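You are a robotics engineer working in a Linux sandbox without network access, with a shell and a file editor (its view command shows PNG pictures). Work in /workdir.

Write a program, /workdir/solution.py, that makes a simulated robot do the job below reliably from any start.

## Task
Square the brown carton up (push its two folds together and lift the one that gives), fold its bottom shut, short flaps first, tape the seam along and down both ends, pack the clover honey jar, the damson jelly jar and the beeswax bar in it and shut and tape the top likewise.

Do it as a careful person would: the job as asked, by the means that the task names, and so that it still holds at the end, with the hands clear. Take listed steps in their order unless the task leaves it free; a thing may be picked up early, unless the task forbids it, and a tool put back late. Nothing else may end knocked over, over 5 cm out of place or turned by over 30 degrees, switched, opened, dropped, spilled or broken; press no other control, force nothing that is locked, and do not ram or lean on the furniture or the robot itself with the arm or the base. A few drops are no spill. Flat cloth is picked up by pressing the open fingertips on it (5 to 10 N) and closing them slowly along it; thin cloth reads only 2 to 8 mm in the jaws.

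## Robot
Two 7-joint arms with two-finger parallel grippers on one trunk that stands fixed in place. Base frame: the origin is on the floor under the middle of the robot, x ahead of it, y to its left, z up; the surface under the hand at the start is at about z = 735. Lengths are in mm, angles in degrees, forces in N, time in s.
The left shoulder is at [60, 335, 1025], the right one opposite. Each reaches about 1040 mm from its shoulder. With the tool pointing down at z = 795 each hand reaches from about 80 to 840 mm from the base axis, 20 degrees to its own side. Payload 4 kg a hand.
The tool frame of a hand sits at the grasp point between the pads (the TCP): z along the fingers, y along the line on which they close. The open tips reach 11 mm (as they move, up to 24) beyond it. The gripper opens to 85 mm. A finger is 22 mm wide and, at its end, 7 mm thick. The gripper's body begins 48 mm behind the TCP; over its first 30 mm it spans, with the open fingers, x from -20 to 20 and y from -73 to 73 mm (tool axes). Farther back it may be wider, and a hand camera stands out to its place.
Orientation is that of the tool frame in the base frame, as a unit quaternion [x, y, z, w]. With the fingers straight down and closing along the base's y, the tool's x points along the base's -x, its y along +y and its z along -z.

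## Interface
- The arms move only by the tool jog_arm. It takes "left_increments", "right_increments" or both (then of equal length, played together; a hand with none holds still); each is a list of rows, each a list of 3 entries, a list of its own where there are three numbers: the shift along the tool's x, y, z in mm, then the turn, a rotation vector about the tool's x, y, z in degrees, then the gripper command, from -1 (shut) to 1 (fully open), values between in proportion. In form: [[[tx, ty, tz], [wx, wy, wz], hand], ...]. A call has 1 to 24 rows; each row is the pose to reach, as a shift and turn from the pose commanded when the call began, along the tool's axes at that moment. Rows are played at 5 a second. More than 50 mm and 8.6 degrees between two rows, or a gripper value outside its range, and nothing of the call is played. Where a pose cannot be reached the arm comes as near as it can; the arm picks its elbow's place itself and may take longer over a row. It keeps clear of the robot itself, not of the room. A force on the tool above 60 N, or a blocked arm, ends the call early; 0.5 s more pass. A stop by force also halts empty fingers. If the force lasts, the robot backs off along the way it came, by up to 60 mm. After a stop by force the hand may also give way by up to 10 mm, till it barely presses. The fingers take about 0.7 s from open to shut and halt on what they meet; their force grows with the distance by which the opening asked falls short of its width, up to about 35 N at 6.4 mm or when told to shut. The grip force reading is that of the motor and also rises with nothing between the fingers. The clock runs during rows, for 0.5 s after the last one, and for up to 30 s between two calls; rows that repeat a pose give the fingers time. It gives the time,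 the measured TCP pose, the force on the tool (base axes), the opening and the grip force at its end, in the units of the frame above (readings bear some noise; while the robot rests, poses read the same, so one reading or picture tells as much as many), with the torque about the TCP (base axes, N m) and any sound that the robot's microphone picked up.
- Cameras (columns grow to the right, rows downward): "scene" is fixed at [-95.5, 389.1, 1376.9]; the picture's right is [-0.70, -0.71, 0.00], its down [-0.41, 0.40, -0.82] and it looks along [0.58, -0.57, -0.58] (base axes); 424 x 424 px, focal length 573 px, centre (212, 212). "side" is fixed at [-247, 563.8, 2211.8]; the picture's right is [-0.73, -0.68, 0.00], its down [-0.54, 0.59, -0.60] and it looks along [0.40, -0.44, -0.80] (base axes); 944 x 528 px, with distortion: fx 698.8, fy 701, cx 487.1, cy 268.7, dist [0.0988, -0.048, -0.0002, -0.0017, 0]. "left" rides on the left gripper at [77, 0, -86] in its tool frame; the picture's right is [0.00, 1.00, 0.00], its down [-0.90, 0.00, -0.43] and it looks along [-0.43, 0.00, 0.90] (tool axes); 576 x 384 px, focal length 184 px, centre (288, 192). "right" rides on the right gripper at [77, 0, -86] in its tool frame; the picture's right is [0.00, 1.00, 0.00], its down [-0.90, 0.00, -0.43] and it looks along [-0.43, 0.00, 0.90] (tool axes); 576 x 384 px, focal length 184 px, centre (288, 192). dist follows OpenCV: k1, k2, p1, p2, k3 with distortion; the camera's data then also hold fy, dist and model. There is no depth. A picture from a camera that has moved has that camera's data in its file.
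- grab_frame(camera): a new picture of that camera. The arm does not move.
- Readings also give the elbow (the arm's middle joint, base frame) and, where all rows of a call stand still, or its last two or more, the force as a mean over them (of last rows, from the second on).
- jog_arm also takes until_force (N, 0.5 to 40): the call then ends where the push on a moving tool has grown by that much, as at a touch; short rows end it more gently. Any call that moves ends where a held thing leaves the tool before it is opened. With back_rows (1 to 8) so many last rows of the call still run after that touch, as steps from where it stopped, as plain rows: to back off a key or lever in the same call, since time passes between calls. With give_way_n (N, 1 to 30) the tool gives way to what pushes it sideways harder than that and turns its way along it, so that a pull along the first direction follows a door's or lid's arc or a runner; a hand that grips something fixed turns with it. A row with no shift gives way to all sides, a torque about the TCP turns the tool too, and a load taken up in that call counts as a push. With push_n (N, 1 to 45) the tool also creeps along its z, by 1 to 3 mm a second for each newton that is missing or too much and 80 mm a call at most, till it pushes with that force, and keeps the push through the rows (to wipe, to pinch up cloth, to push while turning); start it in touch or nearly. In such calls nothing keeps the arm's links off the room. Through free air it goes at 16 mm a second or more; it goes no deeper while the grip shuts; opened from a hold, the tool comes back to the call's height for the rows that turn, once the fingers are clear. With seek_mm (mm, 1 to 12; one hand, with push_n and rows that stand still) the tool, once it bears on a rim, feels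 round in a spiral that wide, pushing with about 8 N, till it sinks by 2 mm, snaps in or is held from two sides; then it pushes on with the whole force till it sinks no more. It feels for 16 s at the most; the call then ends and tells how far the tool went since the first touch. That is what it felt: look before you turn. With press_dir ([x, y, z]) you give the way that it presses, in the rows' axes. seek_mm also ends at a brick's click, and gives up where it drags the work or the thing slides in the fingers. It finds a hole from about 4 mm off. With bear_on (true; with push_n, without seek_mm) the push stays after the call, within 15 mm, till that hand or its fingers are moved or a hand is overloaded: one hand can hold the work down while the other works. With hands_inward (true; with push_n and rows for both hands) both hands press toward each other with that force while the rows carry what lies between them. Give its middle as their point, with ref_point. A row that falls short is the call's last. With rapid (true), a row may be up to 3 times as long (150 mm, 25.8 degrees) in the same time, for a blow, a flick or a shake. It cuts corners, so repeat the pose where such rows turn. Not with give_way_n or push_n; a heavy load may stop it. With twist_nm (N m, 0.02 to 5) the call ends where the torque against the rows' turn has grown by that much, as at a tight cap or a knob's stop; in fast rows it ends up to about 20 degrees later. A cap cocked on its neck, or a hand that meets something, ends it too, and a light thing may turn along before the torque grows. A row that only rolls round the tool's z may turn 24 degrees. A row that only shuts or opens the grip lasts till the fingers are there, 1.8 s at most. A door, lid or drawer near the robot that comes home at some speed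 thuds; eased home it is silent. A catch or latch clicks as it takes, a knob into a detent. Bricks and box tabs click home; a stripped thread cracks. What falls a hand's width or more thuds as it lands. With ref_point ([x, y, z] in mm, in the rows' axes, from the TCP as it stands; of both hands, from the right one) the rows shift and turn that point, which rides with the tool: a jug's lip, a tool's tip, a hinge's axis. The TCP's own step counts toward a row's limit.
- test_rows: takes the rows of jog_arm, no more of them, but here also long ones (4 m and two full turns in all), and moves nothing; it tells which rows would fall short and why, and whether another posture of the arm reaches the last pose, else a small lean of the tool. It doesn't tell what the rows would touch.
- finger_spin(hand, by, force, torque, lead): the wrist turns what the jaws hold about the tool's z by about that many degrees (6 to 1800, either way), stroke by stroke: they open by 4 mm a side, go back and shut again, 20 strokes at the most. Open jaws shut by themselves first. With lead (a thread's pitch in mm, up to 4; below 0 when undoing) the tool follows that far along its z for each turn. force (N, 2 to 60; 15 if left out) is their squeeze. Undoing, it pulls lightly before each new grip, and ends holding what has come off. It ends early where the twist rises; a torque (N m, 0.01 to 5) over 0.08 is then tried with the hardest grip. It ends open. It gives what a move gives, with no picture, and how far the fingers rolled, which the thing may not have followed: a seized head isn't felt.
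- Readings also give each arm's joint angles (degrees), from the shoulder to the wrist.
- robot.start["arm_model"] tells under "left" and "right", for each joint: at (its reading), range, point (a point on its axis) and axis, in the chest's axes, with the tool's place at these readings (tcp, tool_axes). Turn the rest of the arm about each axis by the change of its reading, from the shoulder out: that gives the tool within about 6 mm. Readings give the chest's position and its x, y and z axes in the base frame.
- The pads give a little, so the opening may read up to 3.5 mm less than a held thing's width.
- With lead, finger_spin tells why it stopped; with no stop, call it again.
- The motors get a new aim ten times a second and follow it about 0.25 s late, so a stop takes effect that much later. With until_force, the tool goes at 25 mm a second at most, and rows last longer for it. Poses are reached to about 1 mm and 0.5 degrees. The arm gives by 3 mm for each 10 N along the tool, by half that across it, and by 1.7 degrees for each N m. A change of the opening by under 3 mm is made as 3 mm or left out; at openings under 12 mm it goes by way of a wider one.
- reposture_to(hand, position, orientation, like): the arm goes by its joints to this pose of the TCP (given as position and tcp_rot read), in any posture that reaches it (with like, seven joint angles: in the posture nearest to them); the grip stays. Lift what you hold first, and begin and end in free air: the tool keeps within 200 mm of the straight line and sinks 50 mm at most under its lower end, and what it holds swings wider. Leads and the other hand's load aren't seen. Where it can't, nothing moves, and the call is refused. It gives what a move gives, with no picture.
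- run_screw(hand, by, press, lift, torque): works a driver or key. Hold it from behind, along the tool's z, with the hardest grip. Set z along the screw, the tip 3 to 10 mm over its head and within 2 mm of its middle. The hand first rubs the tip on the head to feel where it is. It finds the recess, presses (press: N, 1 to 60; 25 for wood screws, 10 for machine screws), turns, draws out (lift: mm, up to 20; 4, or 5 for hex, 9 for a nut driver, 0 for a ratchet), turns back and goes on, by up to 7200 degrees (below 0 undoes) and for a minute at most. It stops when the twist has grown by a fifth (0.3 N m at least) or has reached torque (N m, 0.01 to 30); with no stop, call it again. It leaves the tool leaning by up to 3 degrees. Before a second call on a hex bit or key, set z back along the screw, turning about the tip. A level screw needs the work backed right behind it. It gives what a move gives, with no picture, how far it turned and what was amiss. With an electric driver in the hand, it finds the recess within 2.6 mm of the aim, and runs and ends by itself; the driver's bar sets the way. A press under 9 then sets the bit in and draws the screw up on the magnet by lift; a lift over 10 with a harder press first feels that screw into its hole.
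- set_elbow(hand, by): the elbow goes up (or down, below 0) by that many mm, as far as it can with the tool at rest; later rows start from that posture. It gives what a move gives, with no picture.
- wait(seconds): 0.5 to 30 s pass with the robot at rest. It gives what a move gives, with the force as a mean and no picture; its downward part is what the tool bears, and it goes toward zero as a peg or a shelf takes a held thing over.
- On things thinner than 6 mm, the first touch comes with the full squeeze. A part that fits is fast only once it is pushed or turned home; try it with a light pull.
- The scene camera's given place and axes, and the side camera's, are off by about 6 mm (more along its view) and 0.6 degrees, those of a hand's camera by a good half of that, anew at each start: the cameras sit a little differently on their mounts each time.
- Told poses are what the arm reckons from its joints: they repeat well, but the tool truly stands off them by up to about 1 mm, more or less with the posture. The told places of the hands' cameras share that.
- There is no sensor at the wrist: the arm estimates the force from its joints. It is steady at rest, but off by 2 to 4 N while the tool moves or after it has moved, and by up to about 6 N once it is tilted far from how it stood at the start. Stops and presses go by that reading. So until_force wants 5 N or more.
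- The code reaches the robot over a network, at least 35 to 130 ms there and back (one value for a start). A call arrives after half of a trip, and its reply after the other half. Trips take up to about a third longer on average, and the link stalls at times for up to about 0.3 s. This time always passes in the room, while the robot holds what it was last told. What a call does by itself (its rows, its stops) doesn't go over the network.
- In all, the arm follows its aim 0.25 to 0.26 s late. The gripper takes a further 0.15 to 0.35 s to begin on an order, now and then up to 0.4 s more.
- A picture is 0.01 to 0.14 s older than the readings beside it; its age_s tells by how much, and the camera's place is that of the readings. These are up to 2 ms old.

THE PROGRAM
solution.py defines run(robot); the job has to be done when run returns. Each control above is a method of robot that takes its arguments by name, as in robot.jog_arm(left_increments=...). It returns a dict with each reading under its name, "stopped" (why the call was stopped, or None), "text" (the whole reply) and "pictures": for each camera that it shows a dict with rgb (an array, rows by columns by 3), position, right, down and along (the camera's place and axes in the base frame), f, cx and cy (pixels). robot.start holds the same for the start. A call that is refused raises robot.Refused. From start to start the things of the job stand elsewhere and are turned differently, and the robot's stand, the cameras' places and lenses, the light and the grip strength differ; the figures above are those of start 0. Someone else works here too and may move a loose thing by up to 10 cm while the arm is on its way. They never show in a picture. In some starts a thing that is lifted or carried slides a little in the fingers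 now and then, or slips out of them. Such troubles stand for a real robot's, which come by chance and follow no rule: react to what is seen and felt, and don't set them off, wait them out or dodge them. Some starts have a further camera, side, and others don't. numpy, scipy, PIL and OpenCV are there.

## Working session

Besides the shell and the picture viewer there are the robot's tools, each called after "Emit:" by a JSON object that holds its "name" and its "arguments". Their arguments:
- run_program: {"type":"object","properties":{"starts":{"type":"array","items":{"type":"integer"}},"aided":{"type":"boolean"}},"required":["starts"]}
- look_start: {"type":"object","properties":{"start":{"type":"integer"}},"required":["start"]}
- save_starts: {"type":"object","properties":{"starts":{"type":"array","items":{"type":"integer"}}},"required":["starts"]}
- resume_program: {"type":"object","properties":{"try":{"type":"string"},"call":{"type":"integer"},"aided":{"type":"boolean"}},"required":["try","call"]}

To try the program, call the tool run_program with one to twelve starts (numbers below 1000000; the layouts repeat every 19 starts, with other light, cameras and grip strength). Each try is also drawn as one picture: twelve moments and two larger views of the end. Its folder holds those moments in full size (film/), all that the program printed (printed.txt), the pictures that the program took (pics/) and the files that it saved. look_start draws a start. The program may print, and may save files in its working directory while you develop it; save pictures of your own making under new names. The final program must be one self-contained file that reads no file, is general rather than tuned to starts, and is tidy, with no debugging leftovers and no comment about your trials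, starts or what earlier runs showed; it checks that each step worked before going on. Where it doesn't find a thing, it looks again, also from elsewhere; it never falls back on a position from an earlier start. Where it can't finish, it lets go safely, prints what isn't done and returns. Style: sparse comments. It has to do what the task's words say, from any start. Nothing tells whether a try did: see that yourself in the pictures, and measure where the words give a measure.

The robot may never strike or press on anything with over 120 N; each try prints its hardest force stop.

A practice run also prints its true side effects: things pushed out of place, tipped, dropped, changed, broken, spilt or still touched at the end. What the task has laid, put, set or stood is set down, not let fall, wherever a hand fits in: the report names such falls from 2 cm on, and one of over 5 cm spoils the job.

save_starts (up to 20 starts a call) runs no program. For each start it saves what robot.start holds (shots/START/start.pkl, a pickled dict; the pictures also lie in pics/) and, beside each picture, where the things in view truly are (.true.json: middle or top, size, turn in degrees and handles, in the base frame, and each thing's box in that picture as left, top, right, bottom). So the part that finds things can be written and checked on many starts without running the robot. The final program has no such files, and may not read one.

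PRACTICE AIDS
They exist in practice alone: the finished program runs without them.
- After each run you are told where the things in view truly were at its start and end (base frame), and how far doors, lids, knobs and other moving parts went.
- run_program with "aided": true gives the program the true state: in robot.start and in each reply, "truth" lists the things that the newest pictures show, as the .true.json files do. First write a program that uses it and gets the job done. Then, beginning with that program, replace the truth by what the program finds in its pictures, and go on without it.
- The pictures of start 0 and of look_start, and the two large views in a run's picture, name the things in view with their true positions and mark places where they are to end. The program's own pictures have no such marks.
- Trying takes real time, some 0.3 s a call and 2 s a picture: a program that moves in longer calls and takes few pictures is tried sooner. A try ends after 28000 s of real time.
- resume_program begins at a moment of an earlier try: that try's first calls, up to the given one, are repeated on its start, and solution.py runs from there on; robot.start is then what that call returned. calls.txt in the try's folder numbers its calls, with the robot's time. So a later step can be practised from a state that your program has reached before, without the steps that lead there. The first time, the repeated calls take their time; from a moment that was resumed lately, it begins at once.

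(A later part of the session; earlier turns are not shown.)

```bash
cd /workdir/dev; cat core.py; cat see.py
```

```text
import math
from collections import namedtuple
from functools import partial

import cv2
import numpy as np
from scipy.optimize import least_squares
from scipy.spatial.distance import cdist
from scipy.spatial.transform import Rotation

X, Y, Z = np.eye(3)
LEFT, RIGHT = 'left', 'right'
HANDS = (LEFT, RIGHT)
SIDE = {LEFT: 1, RIGHT: -1}
DOWN = np.diag([-1., 1., -1.])
TABLE = 735.
SAFE = TABLE + 305
LOST = 'left the tool'


class Trouble(Exception):
    """A step did not go as it should."""


def sin(deg):
    return math.sin(math.radians(deg))


def cos(deg):
    return math.cos(math.radians(deg))


def norm(v):
    return float(np.linalg.norm(v))


def unit(v):
    return np.asarray(v, float) / norm(v)


def wrap(deg, period=360.):
    return (deg + period / 2) % period - period / 2


def heading(deg):
    return np.array([cos(deg), sin(deg), 0.])


def bearing(v):
    return math.degrees(math.atan2(v[1], v[0]))


def rot(axis, deg):
    return Rotation.from_rotvec(unit(axis) * math.radians(deg)).as_matrix()


def angle_between(Ra, Rb):
    return math.degrees(Rotation.from_matrix(Ra.T @ Rb).magnitude())


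def tool(turn, lean=0., toward=0.):
    """Fingers down, turned about the vertical, with the wrist leaning toward a bearing."""
    return rot(np.cross(Z, heading(toward)), lean) @ rot(Z, turn) @ DOWN


def swing_and_turn(R, side):
    """Splits an orientation into lean and turn, the turn taken within the wrist's range."""
    axis = np.cross(-Z, R[:, 2])
    swing = axis / max(norm(axis), 1e-9) * math.atan2(norm(axis), -R[2, 2])
    x = Rotation.from_rotvec(-swing).apply(R[:, 0])
    return swing, side * (wrap(side * bearing(-x) - 120) + 120)


def tip_length(gap):
    return 24.3 - 54 * (1 - math.sqrt(1 - ((gap / 2 - 5) / 57.15) ** 2))


class Pose:
    """A hand's place, orientation and opening; None keeps what was."""

    def __init__(self, p=None, R=None, gap=None):
        self.p = None if p is None else np.array(p, float)
        self.R, self.gap = R, gap

    def after(self, last):
        return Pose(*(b if a is None else a for a, b in zip((self.p, self.R, self.gap), (last.p, last.R, last.gap))))

    def shifted(self, by):
        return Pose(self.p + by, self.R, self.gap)

    def at_height(self, z):
        return self.shifted(Z * (z - self.p[2]))


def tip_at(point, R, gap=0.):
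    return Pose(point - R[:, 2] * tip_length(gap), R, gap)


def shoulder(h):
    return np.array([60., SIDE[h] * 335, 1025])


def strain(h, pose):
    """By how much a pose lies outside the arm's easy range, in mm and degrees; 0 inside it."""
    reach = pose.p - 309.5 * pose.R[:, 2] - shoulder(h)
    length, out = norm(reach), unit(reach)
    along = min((length ** 2 + 421 ** 2 - 314 ** 2) / (2 * length), 421)
    elbow = out * along + unit(Z - out * out[2]) * math.sqrt(421 ** 2 - along ** 2)
    bend = math.degrees(math.acos(np.clip(unit(reach - elbow) @ pose.R[:, 2], -1, 1)))
    return max(0., 290 - length, length - 705, bend - 108)


class Frame:
    """A place and yaw on the table: x points away from the robot, y to its left, z is the height.

    A carton's frame also has a skew, which turns the x axis alone, and the angles of its long upper flaps.
    """

    def __init__(self, x, y, yaw=0., skew=0., *folds):
        self.x, self.y, self.yaw, self.skew = float(x), float(y), float(yaw), float(skew)
        self.folds = folds or (0., 0.)
        self.R = np.column_stack([heading(yaw), heading(yaw + 90), Z])
        self.axes = np.array([heading(yaw + skew), heading(yaw + 90), Z])
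        self.origin = np.array([x, y, 0.])

    def __call__(self, x, y, z=0.):
        return self.place((x, y, z))

    def place(self, points):
        return self.origin + np.asarray(points) @ self.axes

    def local(self, points):
        return (np.asarray(points) - self.origin) @ self.R

    def tool(self, turn, lean=0., toward=0.):
        return tool(turn + self.yaw, lean, toward + self.yaw)

    def turned(self, by):
        return Frame(self.x, self.y, self.yaw + by, self.skew)

    def distance(self, other):
        return norm(self.origin - other.origin)

    def toward(self, other, k):
        return Frame(self.x + (other.x - self.x) * k, self.y + (other.y - self.y) * k,
                     self.yaw + (other.yaw - self.yaw) * k)


class Arms:
    """Moves the hands to poses in the base frame and keeps the last readings."""

    def __init__(self, robot):
        self.robot = robot
        self.reading = robot.start
        self.sounds, self.guessed = [], set(HANDS)
        self.aim = {h: Pose(self.position(h), self.orientation(h), min(85., self.gap(h))) for h in HANDS}

    def position(self, h):
        return np.array(self.reading[h + '_position'], float)

    def orientation(self, h):
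        return Rotation.from_quat(self.reading[h + '_tcp_rot']).as_matrix()

    def force(self, h):
        return np.array(self.reading[h + '_force'], float)

    def torque(self, h):
        return np.array(self.reading[h + '_torque'], float)

    def gap(self, h):
        return self.reading[h + '_finger_gap']

    def joints(self, h):
        return np.array(self.reading[h + '_joint angles'], float)

    def lag(self, h):
        """How far the hand is held off its aim."""
        return self.position(h) - self.aim[h].p

    def settle(self, h):
        """After a stop the aim is the pose that was reached, which the readings tell only roughly."""
        self.aim[h] = Pose(self.position(h), self.orientation(h), self.aim[h].gap)
        self.guessed.add(h)

    def note(self, reply):
        self.reading = reply
        for line in reply['text'].split('\n'):
            if line.startswith('heard:'):
                self.sounds += [word.strip() for word in line[6:].split(',')]

    def wait(self, seconds):
        self.note(self.robot.wait(seconds=seconds))

    def reposture(self, h, pose, joints):
        """Goes to a pose by the joints, after which the aim is known exactly again."""
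        try:
            self.note(self.robot.reposture_to(hand=h, position=pose.p.tolist(), like=list(joints),
                                              orientation=Rotation.from_matrix(pose.R).as_quat().tolist()))
        except self.robot.Refused:
            return
        if self.reading['stopped']:
            self.settle(h)
        else:
            self.aim[h] = Pose(pose.p, pose.R, self.aim[h].gap)
            self.guessed.discard(h)

    def lower_elbow(self, h, height):
        self.note(self.robot.set_elbow(hand=h, by=min(-50., height - self.reading[h + '_elbow'][2])))

    def row(self, h, pose):
        aim = self.aim[h]
        turn = np.degrees(Rotation.from_matrix(aim.R.T @ pose.R).as_rotvec())
        return [(aim.R.T @ (pose.p - aim.p)).tolist(), turn.tolist(), pose.gap / 42.5 - 1]

    def play(self, tracks, **options):
        """Plays equally long lists of poses; returns why it ended early, or None."""
        count = len(next(iter(tracks.values())))
        size = math.ceil(count / math.ceil(count / 24))
        for i in range(0, count, size):
            part = {h: track[i:i + size] for h, track in tracks.items()}
            rows = {h + '_increments': [self.row(h, pose) for pose in part[h]] for h in part}
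            try:
                self.note(self.robot.jog_arm(**rows, **options))
            except self.robot.Refused as refusal:
                return str(refusal)
            self.aim.update({h: part[h][-1] for h in part})
            if self.reading['stopped']:
                for h in HANDS:
                    self.settle(h)
                return self.reading['stopped']
            for h in part:
                off = norm(self.lag(h)) + 3 * angle_between(self.aim[h].R, self.orientation(h))
                if h + ' hand out of reach' in self.reading['text'] and off > 8:
                    self.settle(h)
                    return f'the {h} hand is out of reach'
        return None

    def tracks(self, ways, step, turn):
        """Rows through the given poses, the hands keeping time with each other."""
        last = {h: self.aim[h] for h in ways}
        tracks = {h: [] for h in ways}
        for i in range(max(map(len, ways.values()))):
            goal = {h: way[min(i, len(way) - 1)].after(last[h]) for h, way in ways.items()}
            ends, count = {}, 1
            for h in ways:
                (s0, t0), (s1, t1) = ends[h] = [swing_and_turn(q.R, SIDE[h]) for q in (last[h], goal[h])]
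                if angle_between(last[h].R, goal[h].R) < 45:
                    t1 = t0 + wrap(t1 - t0)
                    ends[h][1] = s1, t1
                sweep = math.degrees(norm(s1 - s0)) + abs(t1 - t0)
                count = max(count, math.ceil(norm(goal[h].p - last[h].p) / step), math.ceil(sweep / turn))
            for h in ways:
                (s0, t0), (s1, t1) = ends[h]
                for k in np.arange(1, count + 1) / count:
                    R = Rotation.from_rotvec(s0 + (s1 - s0) * k).as_matrix() @ tool(t0 + (t1 - t0) * k)
                    tracks[h].append(Pose(last[h].p + (goal[h].p - last[h].p) * k, R, goal[h].gap))
            last = goal
        return tracks

    def attempt(self, ways, step=35., turn=8., **options):
        return self.play(self.tracks(ways, step, turn), **options)

    def move(self, ways, letting_go=False, **options):
        stopped = self.attempt(ways, **options)
        for _ in range(2 * letting_go):
            if stopped and LOST in stopped:
                stopped = self.attempt({h: way[-1:] for h, way in ways.items()}, **options)
        if stopped:
            raise Trouble(stopped)

    def go(self, h, *way, **options):
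        self.move({h: way}, **options)

    def both(self, pose, *args, **options):
        """Both hands go through pose(hand, *a) for each a."""
        self.move({h: [pose(h, *a) for a in args] for h in HANDS}, **options)

    def shift(self, h, by, **options):
        self.go(h, self.aim[h].shifted(by), **options)

    def rise(self, height, hands=HANDS, **options):
        ways = {h: [self.aim[h].at_height(height)] for h in hands if self.aim[h].p[2] < height - 1}
        if ways:
            self.move(ways, **options)

    def touch(self, h, by, force=6.):
        """Moves on until the hand meets something; tells whether it did."""
        return bool(self.attempt({h: [self.aim[h].shifted(by)]}, step=3., until_force=force))

    def grip(self, gaps):
        self.move({h: [Pose(gap=gap)] * 6 for h, gap in gaps.items()})


# The carton, measured from the middle of its walls.
HALF_LENGTH, HALF_WIDTH, CARD = 110., 75., 3.5
SHORT_HINGE, LONG_HINGE, SHORT_FLAP, LONG_FLAP = 47., 50.5, 76., 77.
END, FLANK, RIM = HALF_LENGTH + CARD, HALF_WIDTH + CARD, LONG_HINGE + LONG_FLAP
LID = LONG_HINGE + CARD / 2
ON_FLAPS, ON_SIDE, UPRIGHT = TABLE + 126.5, TABLE + FLANK, TABLE + 52.5
FLAT_END, SLOT = HALF_LENGTH + HALF_WIDTH, HALF_LENGTH - HALF_WIDTH

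# The tape gun: x from handle to roller, y toward the roll.
ROLL, ROLL_RADIUS = (36.1, 9.6), 54.4
ROLLER, ROLLER_RADIUS = (141., -51.3), 13.
TAIL = 56.

CLOVER, DAMSON, BAR = 'clover honey jar', 'damson jelly jar', 'beeswax bar'
FLAT, CARTON, GUN = 'flat carton', 'carton', 'tape gun'
GOODS = (CLOVER, DAMSON, BAR)
WARMTH, REDNESS, YELLOWNESS = np.array([(1, 0, -1), (1, 0, 0), (.5, .5, -1)], np.float32)


def rectangle(x0, x1, y0, y1):
    return np.array([(x0, y0), (x1, y0), (x1, y1), (x0, y1)], float)


def circle(x, y, radius):
    return np.array([(x + radius * cos(a), y + radius * sin(a)) for a in range(0, 360, 15)])


def prism(polygon, *heights):
    return np.vstack([np.column_stack([polygon, np.full(len(polygon), z)]) for z in heights])


class Shape:
    """Convex parts, each an outline with a top and perhaps a foot, and the colour in which their edges show."""
    folds, give = (0.,), .01

    def __init__(self, colour, period, *parts, skews=(0.,)):
        self.colour, self.period, self.skews = colour, period, skews
        self.outlines = [part[0] for part in parts]
        self.top = parts[0][1]
        self.parts = [prism(*part) for part in parts]
        self.radius = max(np.linalg.norm(outline, axis=1).max() for outline in self.outlines)

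    def at(self, frame):
        return [frame.place(part) for part in self.parts]

    def border(self, frame, step=8.):
        """Points along the outline of the top, and the inward normals there."""
        points, inward = [], []
        for outline in self.outlines:
            corners = frame.place(prism(outline, self.top))
            for a, b in zip(corners, np.roll(corners, -1, axis=0)):
                shares = np.linspace(0, 1, 2 * math.ceil(norm(b - a) / step) + 1)[1::2]
                points += [a + k * (b - a) for k in shares]
                inward += [unit((a[1] - b[1], b[0] - a[0]))] * len(shares)
        return np.array(points), np.array(inward)


class Folded(Shape):
    """The carton with its upper short flaps folded in, and the long ones at the frame's angles."""
    folds, give = range(36, 91, 6), 2.

    def __init__(self, height):
        super().__init__(WARMTH, 180, (rectangle(-FLANK, FLANK, -END, END), height + LID))
        self.hinge = height + LONG_HINGE
        self.parts = [np.vstack([prism(rectangle(-FLANK, FLANK, -HALF_LENGTH, HALF_LENGTH), self.hinge + 1),
                                 prism(rectangle(-HALF_WIDTH, HALF_WIDTH, -END, END), height + SHORT_HINGE, TABLE + 2)])]

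    def at(self, frame):
        flaps = [[(side * (HALF_WIDTH + CARD * cos(a) - r * sin(a)), y, self.hinge + CARD * sin(a) + r * cos(a))
                  for r in (12, LONG_FLAP) for y in (-108, 108)] for side, a in zip((-1, 1), frame.folds)]
        return [frame.place(part) for part in self.parts + flaps]


class Sprung(Shape):
    """The carton lying on a long wall, sprung back to the frame's first angle."""

    def __init__(self, angle):
        (right, top), (left, _) = self.section(angle)[2:]
        super().__init__(WARMTH, 360, (rectangle(-127, 127, right, left), TABLE + top))
        self.folds = (angle,)

    @staticmethod
    def section(angle):
        y, z = 2 * HALF_WIDTH * cos(angle), 2 * HALF_WIDTH * sin(angle) + 7
        return [(FLAT_END + 1, 4), (-SLOT, 2), (1 - SLOT - y, z), (FLAT_END - y, z)]

    def at(self, frame):
        return [frame.place([(x, y, TABLE + z) for x in (-127, 127) for y, z in self.section(frame.folds[0])])]


class OnEdge(Shape):
    """The tape gun standing on its roll, nose down by a pitch; the origin is under the hub, which faces positive y."""

    def __init__(self, pitch):
        super().__init__(WARMTH, 360, (circle(0, 0, ROLL_RADIUS), TABLE + 2 * ROLL_RADIUS))
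        self.folds = (pitch,)

        def stood(outline, *depths):
            return (prism(outline, *depths) - (*ROLL, 0)) @ (rot(Y, pitch) @ rot(X, -90)).T + Z * (TABLE + ROLL_RADIUS)
        self.parts = [stood(circle(*ROLL, ROLL_RADIUS), -24, 27), stood(HANDLE, -13.6, 14.5),
                      stood(circle(*ROLLER, ROLLER_RADIUS), -24, 27)]
        self.red = stood([(x, -17) for x in range(-145, -30, 16)], 0)
        self.warm = stood([*circle(*ROLL, 42)[::4], ROLLER], 0)


def carton(top, **options):
    return Shape(WARMTH, 180, (rectangle(-FLANK, FLANK, -END, END), top, TABLE + 2), **options)


HANDLE = rectangle(-152.8, -23.6, -28.1, -6.5)
SHEET = Shape(WARMTH, 180, (rectangle(-127, 127, -FLAT_END, FLAT_END), TABLE + 11))
SHAPES = {
    FLAT: Shape(WARMTH, 360, (rectangle(-127.7, 127.7, -183, SLOT), TABLE + 14, TABLE + 11),
                (rectangle(-126.1, 126.1, SLOT, 183.4), TABLE + 9, TABLE + 3),
                (rectangle(-50, 50, -184.3, 187.1), TABLE + 9, TABLE + 3)),
    GUN: Shape(WARMTH, 360, (circle(*ROLL, ROLL_RADIUS), TABLE + 56, TABLE + 5), (HANDLE, TABLE + 43.5, TABLE + 15.4)),
    BAR: Shape(YELLOWNESS, 180, (rectangle(-42.5, 42.5, -21.2, 21.2), TABLE + 25, TABLE + 1)),
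    **dict.fromkeys((CLOVER, DAMSON), Shape(REDNESS, 1, (circle(0, 0, 26.9), TABLE + 67)))}
SPRUNG = [Sprung(angle) for angle in (12, 20, 28, 36, 44)]
ON_EDGE = [OnEdge(48.5), OnEdge(-20.)]
TUBE = carton(ON_FLAPS + RIM - 2, skews=(0., -12., -24., -36., -48., 12.))
OPEN_BOX = carton(UPRIGHT + RIM - 2)
ON_ITS_SIDE = Shape(WARMTH, 360, (rectangle(-LONG_HINGE, LID, 3 - END, 3 + END), ON_SIDE + FLANK, TABLE + 2),
                    (rectangle(1 - RIM, -LONG_HINGE, 3 - HALF_LENGTH, 3 + HALF_LENGTH), ON_SIDE + FLANK))
BOTTOM_UP, SHUT_BOX = Folded(ON_FLAPS), Folded(UPRIGHT)


Edges = namedtuple('Edges', 'weights normals pixels seen whole')


class View:
    """A hand camera's picture; mount is how far that camera sits off its told place (mm and degrees)."""
    FINGERS = np.array([(0, 384), (60, 290), (150, 250), (198, 216), (232, 216), (226, 262), (212, 300), (236, 318)])

    def __init__(self, picture, mount, gap=85.):
        self.rgb = np.asarray(picture['rgb'], np.float32)
        self.place = np.array(picture['position'], float)
        self.axes = np.array([picture[k] for k in ('right', 'down', 'along')], float)
        self.f, self.centre = picture['f'], np.array([picture['cx'], picture['cy']]) - .5
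        self.mount = mount
        self.clear = np.zeros(self.rgb.shape[:2], np.float32)
        self.clear[3:-3, 3:-3] = 1
        half = self.FINGERS if gap > 78 else self.FINGERS[:4]
        hand = np.vstack([half, (half * (-1, 1) + (2 * self.centre[0], 0))[::-1]])
        cv2.fillPoly(self.clear, [hand.astype(np.int32)], 0)

    def project(self, points):
        p = (points - self.place) @ self.axes.T - self.mount[:3]
        p = p + np.cross(p, np.radians(self.mount[3:]))
        return self.centre + self.f * p[..., :2] / np.maximum(p[..., 2:], 1.)

    @staticmethod
    def sample(image, pixels):
        flat = pixels.astype(np.float32).reshape(len(pixels), -1, 2)
        return cv2.remap(image, flat, None, cv2.INTER_LINEAR).reshape(pixels.shape[:-1] + image.shape[2:])

    def colours(self, points):
        pixels = self.project(points)
        return self.sample(self.rgb, pixels)[self.sample(self.clear, pixels) > .99]

    def table(self):
        """Which pixels have the table's blue."""
        red, green, blue = cv2.split(cv2.GaussianBlur(self.rgb, (0, 0), .8))
        tint = (blue - red) / (blue + red + 20)
        usual = np.median(tint[(tint > .07) & (self.clear > 0)])
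        return ((tint > .55 * usual) & (blue > green) & (green > red)).astype(np.float32) * self.clear

    def plain(self):
        """Which pixels are neither hidden nor washed out."""
        return (self.rgb.min(axis=2) < 200) * self.clear

    def red(self):
        red, green, blue = cv2.split(self.rgb)
        return (red - green > 22 + 2 * np.maximum(green - blue, 0)) * self.clear

    def warm(self):
        red, green, blue = cv2.split(self.rgb)
        return ((red - blue > 25) & (green > blue)) * self.clear

    def hub(self):
        """Where the picture shows the red hub of a gun that the hand holds."""
        count, _, sizes, middles = cv2.connectedComponentsWithStats(np.uint8(self.red()[30:200, 150:330]))
        return middles[max(range(1, count), key=lambda k: sizes[k, cv2.CC_STAT_AREA], default=0)]

    def silhouette(self, parts):
        """Points on the outline of convex parts, as weights on their corners, with outward normals."""
        corners = self.project(np.vstack(parts)).astype(np.float32)
        first = np.cumsum([0] + [len(part) for part in parts])
        hulls = [a + cv2.convexHull(corners[a:b], returnPoints=False)[:, 0] for a, b in zip(first, first[1:])]
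        weights, normals = [], []
        for hull in hulls:
            for i, j in zip(hull, np.roll(hull, -1)):
                edge = corners[j] - corners[i]
                count = min(60, round(norm(edge) / 3))
                for k in (np.arange(count) + .5) / max(count, 1):
                    pixel = (corners[i] + k * edge).tolist()
                    if all(other is hull or cv2.pointPolygonTest(corners[other], pixel, True) < -1.5 for other in hulls):
                        weights.append(np.bincount([i, j], [1 - k, k], len(corners)))
                        normals.append(unit((edge[1], -edge[0])))
        return np.reshape(weights, (-1, len(corners))), np.reshape(normals, (-1, 2))

    def edges(self, parts, colour, reach):
        """Looks across the outline for the place where the colour ends."""
        weights, normals = self.silhouette(parts)
        pixels = self.project(weights @ np.vstack(parts))
        seen = self.sample(self.clear, pixels) > .99 if len(pixels) else np.zeros(0, bool)
        weights, normals, pixels = weights[seen], normals[seen], pixels[seen]
        if not seen.any():
            return Edges(weights, normals, pixels, 0, len(seen))
        steps = np.arange(-reach - 1, reach + 1.1, .25)
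        image = cv2.GaussianBlur(self.rgb @ colour, (0, 0), .7)
        profile = self.sample(image, pixels[:, None] + steps[:, None] * normals[:, None])
        fall, steps = profile[:, :-6] - profile[:, 6:], steps[3:-3]
        best = np.argmax(fall * np.exp(-(steps / (2 * reach)) ** 2), axis=1)
        strength = fall[np.arange(len(fall)), best]
        share = np.maximum(fall - .6 * strength[:, None], 0) * (abs(steps - steps[best][:, None]) < 1.6) + 1e-9
        found = (strength > 7) & (best > 0) & (best < len(steps) - 1)
        pixels = pixels + normals * (share @ steps / share.sum(axis=1))[:, None]
        return Edges(weights[found], normals[found], pixels[found], seen.sum(), len(seen))


def fit(views, things, reaches=(5, 3, 2), mounts=()):
    """Fits things, each a shape and its rough frame, to the edges in the views; also the mounts, if given.

    Each frame that is returned tells which share of its outline was seen, and which share of that fits.
    """
    prior = np.concatenate([(f.x, f.y, f.yaw, f.skew, *f.folds) for _, f in things] + [np.zeros(6 * len(mounts))])
    spread = np.concatenate([(30, 30, 10, 15 if len(shape.skews) > 1 else shape.give, 10, 10)
                             for shape, _ in things] + [(2, 2, 8, .25, .25, .25)] * len(mounts))
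    split = 6 * len(things)
    numbers = np.concatenate([prior[:split], *mounts])

    def unpack(numbers):
        for mount, values in zip(mounts, numbers[split:].reshape(-1, 6)):
            mount[:] = values
        return [Frame(*values) for values in numbers[:split].reshape(-1, 6)]

    def misses(numbers):
        corners = [np.vstack(shape.at(frame)) for (shape, _), frame in zip(things, unpack(numbers))]
        return [np.concatenate([((view.project(edge.weights @ points) - edge.pixels) * edge.normals).sum(axis=1)
                                for view, edge in zip(views, row)]) for points, row in zip(corners, edges)]

    def errors(numbers):
        off, soft = np.concatenate(misses(numbers)), .2 * reach
        return np.r_[np.sign(off) * np.sqrt(np.log1p((off / soft) ** 2)) * soft, (numbers - prior) / spread * .6]
    for reach in reaches:
        edges = [[view.edges(shape.at(frame), shape.colour, reach) for view in views]
                 for (shape, _), frame in zip(things, unpack(numbers))]
        numbers = least_squares(errors, numbers, x_scale=spread, max_nfev=10).x
    frames = unpack(numbers)
    for frame, off, row in zip(frames, misses(numbers), edges):
        seen = sum(edge.seen for edge in row)
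        frame.seen = seen / max(1, sum(edge.whole for edge in row))
        frame.fits = (abs(off) < 1.5).sum() / max(1, seen)
    return frames


def search(views, shape, near, reach, yaws=None, count=1, cell=3.):
    """The likeliest places of a shape within reach of a frame, each with a score of up to 1."""
    margin = int(shape.radius * (1.25 if len(shape.skews) > 1 else 1) / cell) + 2
    span = int(reach / cell) + margin
    xs, ys = (middle + cell * np.arange(-span, span + 1) for middle in (near.x, near.y))
    grid = np.stack(np.broadcast_arrays(xs[:, None], ys, shape.top), axis=-1)
    slope, votes = np.zeros((2, len(xs), len(ys)), np.float32), .3
    for view in views:
        pixels = view.project(grid)
        clear = cv2.erode(view.sample(view.clear, pixels), np.ones((5, 5))) > .99
        steep = np.array(np.gradient(cv2.GaussianBlur(view.sample(view.rgb @ shape.colour, pixels), (0, 0), 1.2)))
        slope += steep / np.maximum(np.hypot(*steep), 6) * clear
        votes = votes + clear
    slope /= np.float32(votes)
    if yaws is None:
        yaws = np.arange(-shape.period / 2, shape.period / 2, math.degrees(2 * cell / shape.radius))
    poses = [Frame(0, 0, yaw, skew) for yaw in yaws for skew in shape.skews]
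    rows, columns = len(xs) - 2 * margin, len(ys) - 2 * margin
    best, which = np.full((rows, columns), -1.), np.zeros((rows, columns), int)
    for k, pose in enumerate(poses):
        points, inward = shape.border(pose, 3 * cell)
        score = sum(a * slope[0, i:i + rows, j:j + columns] + b * slope[1, i:i + rows, j:j + columns] for (i, j), (a, b)
                    in zip(np.int32(np.rint(points[:, :2] / cell)) + margin, np.float32(inward))) / len(points)
        which[score > best] = k
        best = np.maximum(best, score)
    places = []
    for _ in range(count):
        i, j = np.unravel_index(best.argmax(), best.shape)
        places.append(Frame(xs[i + margin], ys[j + margin], poses[which[i, j]].yaw, poses[which[i, j]].skew))
        places[-1].score = best[i, j]
        cv2.circle(best, (int(j), int(i)), int(40 / cell), -1, -1)
    return places


def colour_at(views, points):
    """The mean colour that the views show at some points."""
    samples = np.vstack([view.colours(points) for view in views])
    return samples.mean(axis=0) if len(samples) > 2 else np.full(3, np.nan)


def patch(frame, xs, ys, zs):
    return frame.place(np.stack(np.meshgrid(xs, ys, zs), axis=-1).reshape(-1, 3))


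def slot_to_left(views, sheet):
    """Turns the flat carton's frame so that the slot between its flaps lies at positive y."""
    across = np.r_[-115:-60:6, 65:120:6]

    def darkest(side):
        levels = [colour_at([view], patch(sheet, across, y, TABLE + 12)).sum() for view in views
                  for y in side * SLOT + np.arange(-14, 15, 2)]
        levels = np.reshape(levels, (len(views), -1))
        return sum(np.median(row) - row.min() for row in levels if not np.isnan(row).any())
    return sheet if darkest(1) >= darkest(-1) else sheet.turned(-180 * np.sign(sheet.yaw or 1))


def tape_share(views, box, places):
    """At which share of some places (y, z) round the carton's middle the views show tape."""
    def tint(view, xs, y, z):
        red, _, blue = colour_at([view], patch(box, xs, y, z))
        return (red - blue) / (red + blue + 20)

    def shows(view, y, z):
        card = tint(view, np.r_[-54:-35:3, 36:55:3], y, z)
        return all(tint(view, side * np.arange(7, 16, 2), y, z) > card + .04 for side in (-1, 1))
    return np.mean([any(shows(view, y, z) for view in views) for y, z in places])


def looks_like(name, views, frame, top):
    """Tells things with like outlines apart by the colour of their tops."""
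    middle = Frame(*frame(*ROLL)[:2]) if name == GUN else frame
    red, green, blue = colour_at(views, patch(middle, *[np.linspace(-16, 16, 17)] * 2, top))
    if name == BAR:
        return green - blue > max(10, min(1.4 * (red - green) + 6, .24 * (green + blue)))
    if name == GUN:
        return red > green + 50
    if name == DAMSON:
        return red > green + 1 and red + blue > 2 * green + 7
    return name != CLOVER or red - 1 <= green < blue + 10


def find(views, name, shape, near, reach, yaws=None):
    """Where the views show a thing within reach of a frame, or None."""
    large = shape.radius > 100
    outline = SHEET if name == FLAT else shape
    for place in search(views, outline, near, reach, yaws, *((2, 4.) if large else (4, 3.))):
        if place.score > (.25 if large else .5):
            place = slot_to_left(views, place) if name == FLAT else place
            place = max((Frame(place.x, place.y, place.yaw, place.skew, fold, fold) for fold in shape.folds),
                        key=lambda f: sum(len(view.edges(shape.at(f), shape.colour, 4).pixels) for view in views))
            frame, = fit(views, [(shape, place)], (7, 4, 2) if large else (4, 2))
            if frame.fits > .5 and looks_like(name, views, frame, shape.top):
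                return frame
    return None


def find_loose(views, name, near, reach):
    """Like find, for a thing that lies on the table; the flat carton may also have sprung half open."""
    frames = [find(views, name, SHAPES[name], near, reach)]
    if name == FLAT and not (frames[0] and frames[0].fits > .85):
        frames += [find(views, CARTON, shape, near, reach) for shape in SPRUNG]
        frames = [frame for frame in frames if frame and frame.fits > .66]
    return max(filter(None, frames), key=lambda frame: frame.fits, default=None)


def find_gun_on_edge(views, near, reach):
    """Where a red handle and a warm roll show the tape gun standing on edge, or None."""
    offsets = np.arange(-reach, reach + 1, 10.)
    grid = np.stack(np.broadcast_arrays(near.x + offsets[:, None], near.y + offsets, 0), axis=-1).reshape(-1, 1, 3)
    red, warm = ([cv2.GaussianBlur(mask(view), (0, 0), 2) for view in views] for mask in (View.red, View.warm))

    def shown(masks, points):
        pixels = [view.project(grid + points) for view in views]
        seen = sum(view.sample(view.clear, p) for view, p in zip(views, pixels))
        return (sum(map(View.sample, masks, pixels)) / (seen + .5)).mean(axis=1)

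    def likeliest(shape, yaw):
        turned = Frame(0, 0, yaw)
        scores = shown(red, turned.place(shape.red)) * shown(warm, turned.place(shape.warm))
        return scores.max(), (shape, Frame(*grid[scores.argmax(), 0, :2], yaw, 0, *shape.folds * 2))
    _, thing = max((likeliest(shape, yaw) for shape in ON_EDGE for yaw in range(0, 360, 8)), key=lambda option: option[0])
    frame, = fit(views, [thing], (6, 4, 2))
    return frame if frame.fits > .66 else None
```

```bash
cd /workdir/dev; cat plan.py; cat dbg.py; cat res.sh; cat y6.py
```

```text
FOOTPRINTS = {
    FLAT: [(rectangle(-128, 128, -186, 188), 13)],
    GUN: [(np.vstack([circle(*ROLL, ROLL_RADIUS), circle(*ROLLER, 16), [(-46, -30), (-46, 28)]]), 60),
          (rectangle(-153, -23, -29, -6), 45)],
    CARTON: [(rectangle(-FLANK, FLANK, -END, END), 230)],
    BAR: [(rectangle(-43, 43, -21, 21), 25)],
    CLOVER: [(circle(0, 0, 27), 67)], DAMSON: [(circle(0, 0, 27), 67)]}
WIDTH = {CLOVER: 54., DAMSON: 54., BAR: 42., GUN: 22.}
# Where each thing goes along the carton, how the hand leans to fit in there, and how high it grips.
SLOTS = {CLOVER: (77.5, -20., 52.), DAMSON: (-76.5, 40., 52.), BAR: (0., 15., 28.)}
GUN_GRIP, GUN_LEAN, GUN_HEIGHT = (-44., -17.3), 45., TABLE + 29


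def footprint(name, frame):
    """Points round a thing, at the height of its top."""
    points = []
    for outline, height in FOOTPRINTS[name]:
        hull = cv2.convexHull(np.float32(outline))[:, 0]
        for a, b in zip(hull, np.roll(hull, -1, axis=0)):
            points.append(prism(np.linspace(a, b, math.ceil(norm(b - a) / 8), endpoint=False), TABLE + height))
    return frame.place(np.vstack(points))


def hand_balls(pose):
    """The hand and wrist as balls: x, y, z and radius."""
    half = pose.gap / 2
    balls = [(0, 0, z, 45) for z in (-90, -130, -180, -240, -300)] + [(-42, 0, -102, 22)]
    for side in (-1, 1):
        balls += [(0, side * (half + 1), 2, 11), (0, side * (half + 7), -18, 13), (0, side * (42 + half / 4), -45, 21),
                  (0, side * 45, -72, 21), (80, side * 18, -99, 24)]
    balls = np.array(balls, float)
    return np.column_stack([pose.p + balls[:, :3] @ pose.R.T, balls[:, 3]])


def load_balls(name, frame, lift=0.):
    return np.column_stack([prism(footprint(name, frame)[:, :2], TABLE + lift), np.zeros(len(footprint(name, frame)))])


def clearance(balls, obstacles):
    """The least distance from balls to posts that stand on the table; below them it counts sideways."""
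    above = np.maximum(balls[:, 2:3] - obstacles[:, 2], 0)
    return (np.hypot(cdist(balls[:, :2], obstacles[:, :2]), above) - balls[:, 3:]).min()


def gun_grip(gun, lean, turn=180.):
    return Pose(gun(*GUN_GRIP, GUN_HEIGHT), gun.tool(turn, lean, 180), 55.)


def clasp(h, frame, height, roll=0., squeeze=0., gap=85., lean=58., skew=0.):
    """A hand's fingertips on an end wall, with the carton rolled about its long axis."""
    side = SIDE[h]
    R = rot(Y, roll - 72) @ tool(side * 90, lean, side * 90)
    point = frame(0, side * (END + 11 * abs(R[1, 0]) - squeeze), height - side * skew * sin(roll))
    return tip_at(point, frame.R @ R, gap)


class Bench:
    """The table top as surveyed: its near edge, what stands fixed on it or ends it, and the loose things."""

    def __init__(self, views, things):
        self.things = things
        cell = 5.
        xs, ys = np.arange(110, 900, cell), np.arange(-950, 650, cell)
        grid = np.stack(np.broadcast_arrays(xs[:, None], ys, TABLE), axis=-1)
        bare, plain = (np.uint8(np.max([view.sample(mask(view), view.project(grid)) for view in views], axis=0) > .6)
                       for mask in (View.table, View.plain))
        covered = np.zeros_like(bare)
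        for name, frame in things.items():
            for outline, _ in FOOTPRINTS[name]:
                cells = (frame.place(prism(outline, 0))[:, :2] - (xs[0], ys[0])) / cell
                cv2.fillPoly(covered, [cv2.convexHull(np.int32(np.rint(cells[:, ::-1])))], 1)
        middle = (ys > -700) & (ys < 400) & (covered == 0)
        share = (bare * middle).sum(axis=1) / middle.sum(axis=1)
        self.edge = xs[(share < .55) & (xs < 420)].max(initial=130) + cell
        free = bare | cv2.dilate(covered, np.ones((3, 3)))
        free[xs < self.edge + 15] = free[(xs[:, None] < 500) & (abs(ys + 150) < 600) & (plain == 0)] = 1
        count, labels = cv2.connectedComponents(cv2.morphologyEx(1 - free, cv2.MORPH_OPEN, np.ones((3, 3))))
        maybe_hidden = cv2.dilate(covered, np.ones((17, 17))) > 0
        self.blocked = (labels > 0) & (np.bincount(labels[~maybe_hidden], minlength=count)[labels] > 80)
        self.corner, self.cell = np.array([xs[0], ys[0]]), cell
        shell = self.blocked & (cv2.erode(np.uint8(self.blocked), np.ones((3, 3))) == 0)
        inner = self.blocked & (cv2.erode(np.uint8(self.blocked), np.ones((41, 41))) == 0)
        inner[np.arange(len(xs)) % 4 > 0] = inner[:, np.arange(len(ys)) % 4 > 0] = False
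        self.fixed = prism(grid[shell | inner][:, :2], TABLE + 270)
        ahead = self.fixed[(abs(self.fixed[:, 1] + 275) < 205) & (self.fixed[:, 0] > 480), 0]
        self.work = Frame(min(max(445, self.edge + 122), ahead.min(initial=900) - 139), -205, 25)
        self.halfway = Frame(self.work.x, self.work.y - 45, 12)
        self.swept = np.vstack([hand_balls(clasp(LEFT, frame, height, 0, -22)) for frame, height in
                                ((self.work.turned(-25), ON_SIDE - 22), (self.halfway, ON_SIDE), (self.work, ON_FLAPS))])

    def loose(self, *but):
        return np.vstack([footprint(name, frame) for name, frame in self.things.items() if name not in but])

    def obstacles(self, *but):
        return np.vstack([self.fixed, self.loose(*but)])

    def bears(self, frame):
        """Whether a place lies well on the table."""
        i, j = np.int32((frame.origin[:2] - self.corner) / self.cell)
        return frame.x > self.edge + 45 and not self.blocked[i, j]

    def grasp(self, name, frame, leans=()):
        """The best pose to take a jar or the bar in, by default leaning as for packing, and how much room that has."""
        obstacles, height = self.obstacles(name), TABLE + SLOTS[name][2]
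        turns = [t for t in frame.yaw + np.arange(-2, 3) * 180 if -15 <= t <= 310] if name == BAR else range(0, 301, 15)

        def rated(turn, lean):
            pose = Pose(frame(0, 0, height), tool(turn, lean, turn), 85. if name != BAR else 70.)
            room = min(clearance(hand_balls(pose), obstacles), 25) - strain(LEFT, pose) - strain(LEFT, pose.shifted(Z * 200))
            return room - abs(turn - 100) / 50 - abs(lean) / 8, pose, room
        return max((rated(turn, lean) for turn in turns for lean in leans or SLOTS[name][1:2]),
                   key=lambda option: option[0])[1:]

    def in_the_way(self, name, frame, margin=0.):
        points = footprint(name, frame)
        on_work = (points[:, 1] < 60 + margin) & (points[:, 0] < self.work.x + 145 + margin)
        return on_work.any() or clearance(self.swept, points) < 20 + margin

    def aside(self, name, pose):
        """A roomy place left of the work for a thing held in a pose, and how high to carry it there."""
        frame, obstacles = self.things[name], self.obstacles(name)
        others = [other for key, other in self.things.items() if key != name and key in GOODS]

        def rated(goal):
            room = clearance(np.array([[goal.x, goal.y, TABLE, 0]]), obstacles)
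            shortage = max(0, 85 - room) + sum(max(0, 125 - goal.distance(other)) for other in others)
            return 6 * (shortage + strain(LEFT, pose.shifted(goal.origin - frame.origin))) + goal.distance(frame)

        def way_room(goal, lift):
            balls = np.vstack([hand_balls(pose.shifted(Z * lift)), load_balls(name, frame, lift)])
            steps = np.linspace(0, 1, 2 + int(goal.distance(frame) / 12))
            return [clearance(balls + np.r_[(goal.origin - frame.origin) * k, 0], obstacles) for k in steps]
        goals = [Frame(x, y, frame.yaw) for x in range(280, 621, 20) for y in range(115, 400, 20)]
        goals = sorted((goal for goal in goals if self.bears(goal) and not self.in_the_way(name, goal, 10)), key=rated)
        goals = [goal for goal in goals[:60] if self.grasp(name, goal)[1] > 15]
        for lift in (20, 85):
            for goal in goals:
                room = way_room(goal, lift)
                if rated(goal) < rated(goals[0]) + 150 and min(room) > min(6, room[0] - 1):
                    return goal, lift
        raise Trouble(f'no place was found for the {name}')

    def gun_stand(self):
        """The nearest place where the gun is out of the way and can be taken from behind."""
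        gun, obstacles = self.things[GUN], self.obstacles(GUN, FLAT)

        def rated(goal):
            grip = gun_grip(goal, GUN_LEAN)
            room = clearance(np.vstack([load_balls(GUN, goal), hand_balls(grip)]), obstacles)
            shortage = max(0, 20 - room) + strain(RIGHT, grip) + max(0, self.edge + 110 - goal.x)
            return 10 * shortage + goal.distance(gun) + 2 * abs(wrap(goal.yaw - gun.yaw))
        return min((Frame(x, y, yaw) for x in range(440, 541, 20) for y in (-620, -640) for yaw in (5, 15, 25)), key=rated)

    def flat_way(self, flat, goal):
        """Frames along which the flat carton slides to a goal with the most room."""
        obstacles = self.obstacles(FLAT, CARTON)

        def way(back, moved, turned):
            middle = flat.toward(goal, moved)
            middle = Frame(middle.x - back, middle.y, flat.toward(goal, turned).yaw)
            return [a.toward(b, k) for a, b in ((flat, middle), (middle, goal)) for k in (.25, .5, .75, 1)]

        def rated(option):
            frames = way(*option)
            room = [clearance(load_balls(FLAT, frame), obstacles) - max(0, self.edge + 60 - frame.x) for frame in frames]
            return sum(min(r, 15) for r in room) + 5 * min(min(room), 8) - option[0] / 10 - 3 * abs(option[1] - option[2])
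        return way(*max(((b, m, t) for b in (0, 25, 50, 90) for m in (.1, .5, .9) for t in (.1, .5, .9)), key=rated))


import glob, pickle, sys, traceback, time
np.set_printoptions(precision=1, suppress=True, linewidth=200)
LOG = open('log.txt', 'w'); COUNT = [0]; LAST = {}
def log(*a): print(*a, file=LOG, flush=True)


def truth(reply):
    return {x['name']: x for x in reply.get('truth') or []}


def state(T):
    out = [''.join(w[0] for w in k.split()[2:]) + f"={t['now']:.0f}" for k, t in sorted(T.items()) if 'now' in t and not k.endswith(('back wall', 'right wall'))]
    if 'brown carton left wall' in T and 'brown carton right wall' in T:
        l, r = (np.array(T[f'brown carton {k} wall']['centre']) for k in ('left', 'right'))
        out += [f"| box {(l + r) / 2} {wrap(bearing(l - r) - 90, 180):.1f}"]
    out += [f"| {k.split()[0]} {t['centre']} {t.get('yaw', '')} {t.get('tilt', '')}" for k, t in T.items() if k.endswith(('jar', 'bar', 'gun', 'brown carton'))]
    return ' '.join(out).replace('.0,', ',').replace('.0]', ']').replace('.0 ', ' ')


def snap(arms, cam, name):
    r = arms.robot.grab_frame(camera=cam)
    p = r['pictures'][cam]; COUNT[0] += 1
    cv2.imwrite(f'd{COUNT[0]:03d}_{name}.png', p['rgb'][:, :, ::-1])
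    if cam in HANDS:
        pickle.dump(dict(pic=p, truth=r.get('truth'), gap=arms.gap(cam), aim=(arms.position(cam), arms.orientation(cam)), mount=LAST.get('mounts', {}).get(cam)), open(f'd{COUNT[0]:03d}_{name}.pkl', 'wb'))
    if r.get('truth'): log(f'   ST{COUNT[0]}', state(truth(r)))
    return p


def F(f): return f and (f.x, f.y, f.yaw, f.skew)
def G(t): return t and Frame(*t)


def FIRST(job):
    if not RESUME: return 0
    D = pickle.load(open(glob.glob(f'/workdir/runs/{RESUME[0]}/step{RESUME[1]:02d}.pkl')[0], 'rb'))
    b = job.bench = Bench.__new__(Bench); b.__dict__.update(D['bench'])
    b.things = {k: G(v) for k, v in D['things'].items()}; b.work, b.halfway = G(D['work']), G(D['halfway'])
    job.box, job.gun_home = G(D['box']), G(D['home'])
    for h in HANDS: job.mounts[h][:] = D['mounts'][h]
    LAST['step'] = RESUME[1]; LAST['calls'] = D['calls']; LAST['mounts'] = job.mounts
    return RESUME[1]


def dbg(a, tag, picture=False, hands=HANDS, job=None):
    if job:
        k = LAST['step'] = LAST.get('step', 0) + 1
        b = job.bench
        if b: pickle.dump(dict(bench={k: v for k, v in b.__dict__.items() if k not in ('things', 'work', 'halfway')}, things={k: F(v) for k, v in b.things.items()},
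                               work=F(b.work), halfway=F(b.halfway), box=F(job.box), home=F(job.gun_home), mounts=job.mounts, calls=LAST.get('calls')), open(f'step{k - 1:02d}.pkl', 'wb'))
        tag += f' #{k - 1}'
    log(f"[{tag}] t={a.reading['clock']} n={LAST.get('calls')}", *a.sounds[getattr(a, 'told', 0):])
    a.told = len(a.sounds)
    for h in hands:
        log('  ', h[0], a.position(h), 'lag', a.lag(h), 'F', a.force(h), 'T', a.torque(h), a.gap(h), ' '.join(f'{q:.0f}' for q in a.joints(h)))
    if picture and (PICTURES or tag == 'trouble'):
        snap(a, 'scene', tag.split()[0])
    if tag == 'trouble': log(traceback.format_exc()[-900:])


def view(self, h):
    self.hands.wait(.5)
    LAST['mounts'] = self.mounts
    return View(snap(self.hands, h, h), self.mounts[h], self.hands.gap(h))


_note = Arms.note
def note(self, reply):
    _note(self, reply)
    extra = [l[:170] for l in reply['text'].split('\n') if l and not l.startswith(('clock', 'left_', 'right_', 'chest', 'left joints', 'right joints', 'heard', 'stops so far', 'stopped in row', 'waited'))]
    if extra: log('   NOTE', extra)
    if reply['stopped'] and LOST in reply['stopped']: log('   LOST', reply['clock'], reply['stopped'][:32], sys._getframe(3).f_code.co_name, sys._getframe(4).f_code.co_name, sys._getframe(5).f_code.co_name)


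_find = find
def find(views, name, *a, **k):
    f = _find(views, name, *a, **k)
    log('   find', name, f and f'{f.x:.1f} {f.y:.1f} {f.yaw:.1f} sk {f.skew:.1f} fits {f.fits:.2f} seen {f.seen:.2f}' + (f' folds {np.array(f.folds)}' if f.folds[0] > 1 else ''))
    return f


_Bench = Bench.__init__
def bench(self, *a):
    _Bench(self, *a); log('BENCH', self.edge, self.work.x, {k[:4]: (round(f.x), round(f.y), round(f.yaw)) for k, f in self.things.items()}, LAST['mounts'])


class Counting:
    def __init__(self, robot): self.__dict__['r'] = robot
    def __getattr__(self, k):
        v = getattr(self.r, k)
        if k in ('jog_arm', 'wait', 'grab_frame', 'reposture_to', 'test_rows', 'set_elbow'): LAST['calls'] = LAST.get('calls', 0) + 1
        return v


PICTURES = False
RESUME, STOP = None, None
Arms.note, Arms.dbg, Job.view, Bench.__init__ = note, dbg, view, bench
_run = run
def run(robot):
    t = time.time(); _run(Counting(robot)); print('real', round(time.time() - t))
#!/bin/bash
# res.sh RUN STEP STOP : build for resuming
cd /workdir/dev; ./mk.sh core.py see.py plan.py hands.py job.py dbg.py
if [ -n "$1" ]; then sed -i "s/^RESUME, STOP = .*/RESUME, STOP = ('$1*', $2), ${3:-None}/" ../solution.py; grep -h "STEP.*#$2\]" ../runs/$1*/log.txt; fi
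import sys,pickle,glob,time; sys.path.insert(0,'/tmp')
exec(open('/tmp/lib.py').read())
def load(f):
    D=pickle.load(open(f,'rb')); return View(D['pic'],D['mount'],D['gap']), {x['name']:x for x in D['truth']}.get('red tape gun')
cases=[]
for s in (27,38,33,35,30):
    fs=sorted(glob.glob(f'/workdir/runs/061_start{s}/d*_right.pkl')); cases.append((s,fs[-3:]))
cases.append(('58_33',[f'/workdir/runs/058_start33/d0{n}_right.pkl' for n in (34,36,38)]))
for s in (27,30,35): cases.append((f'flat{s}',[f'/workdir/runs/061_start{s}/d00{n}_right.pkl' for n in (2,4,6)]))
for s,fs in cases:
    V=[load(f) for f in fs]; t=next((x for _,x in V if x),None); t0=time.time()
    r=find_gun_on_edge([v for v,_ in V],Frame(500,-520),280)
    print(s,t['centre'],t['yaw'],r and '%.0f %.0f %.0f fits %.2f'%(r.x,r.y,wrap(r.yaw),r.fits),'%.1fs'%(time.time()-t0))
```

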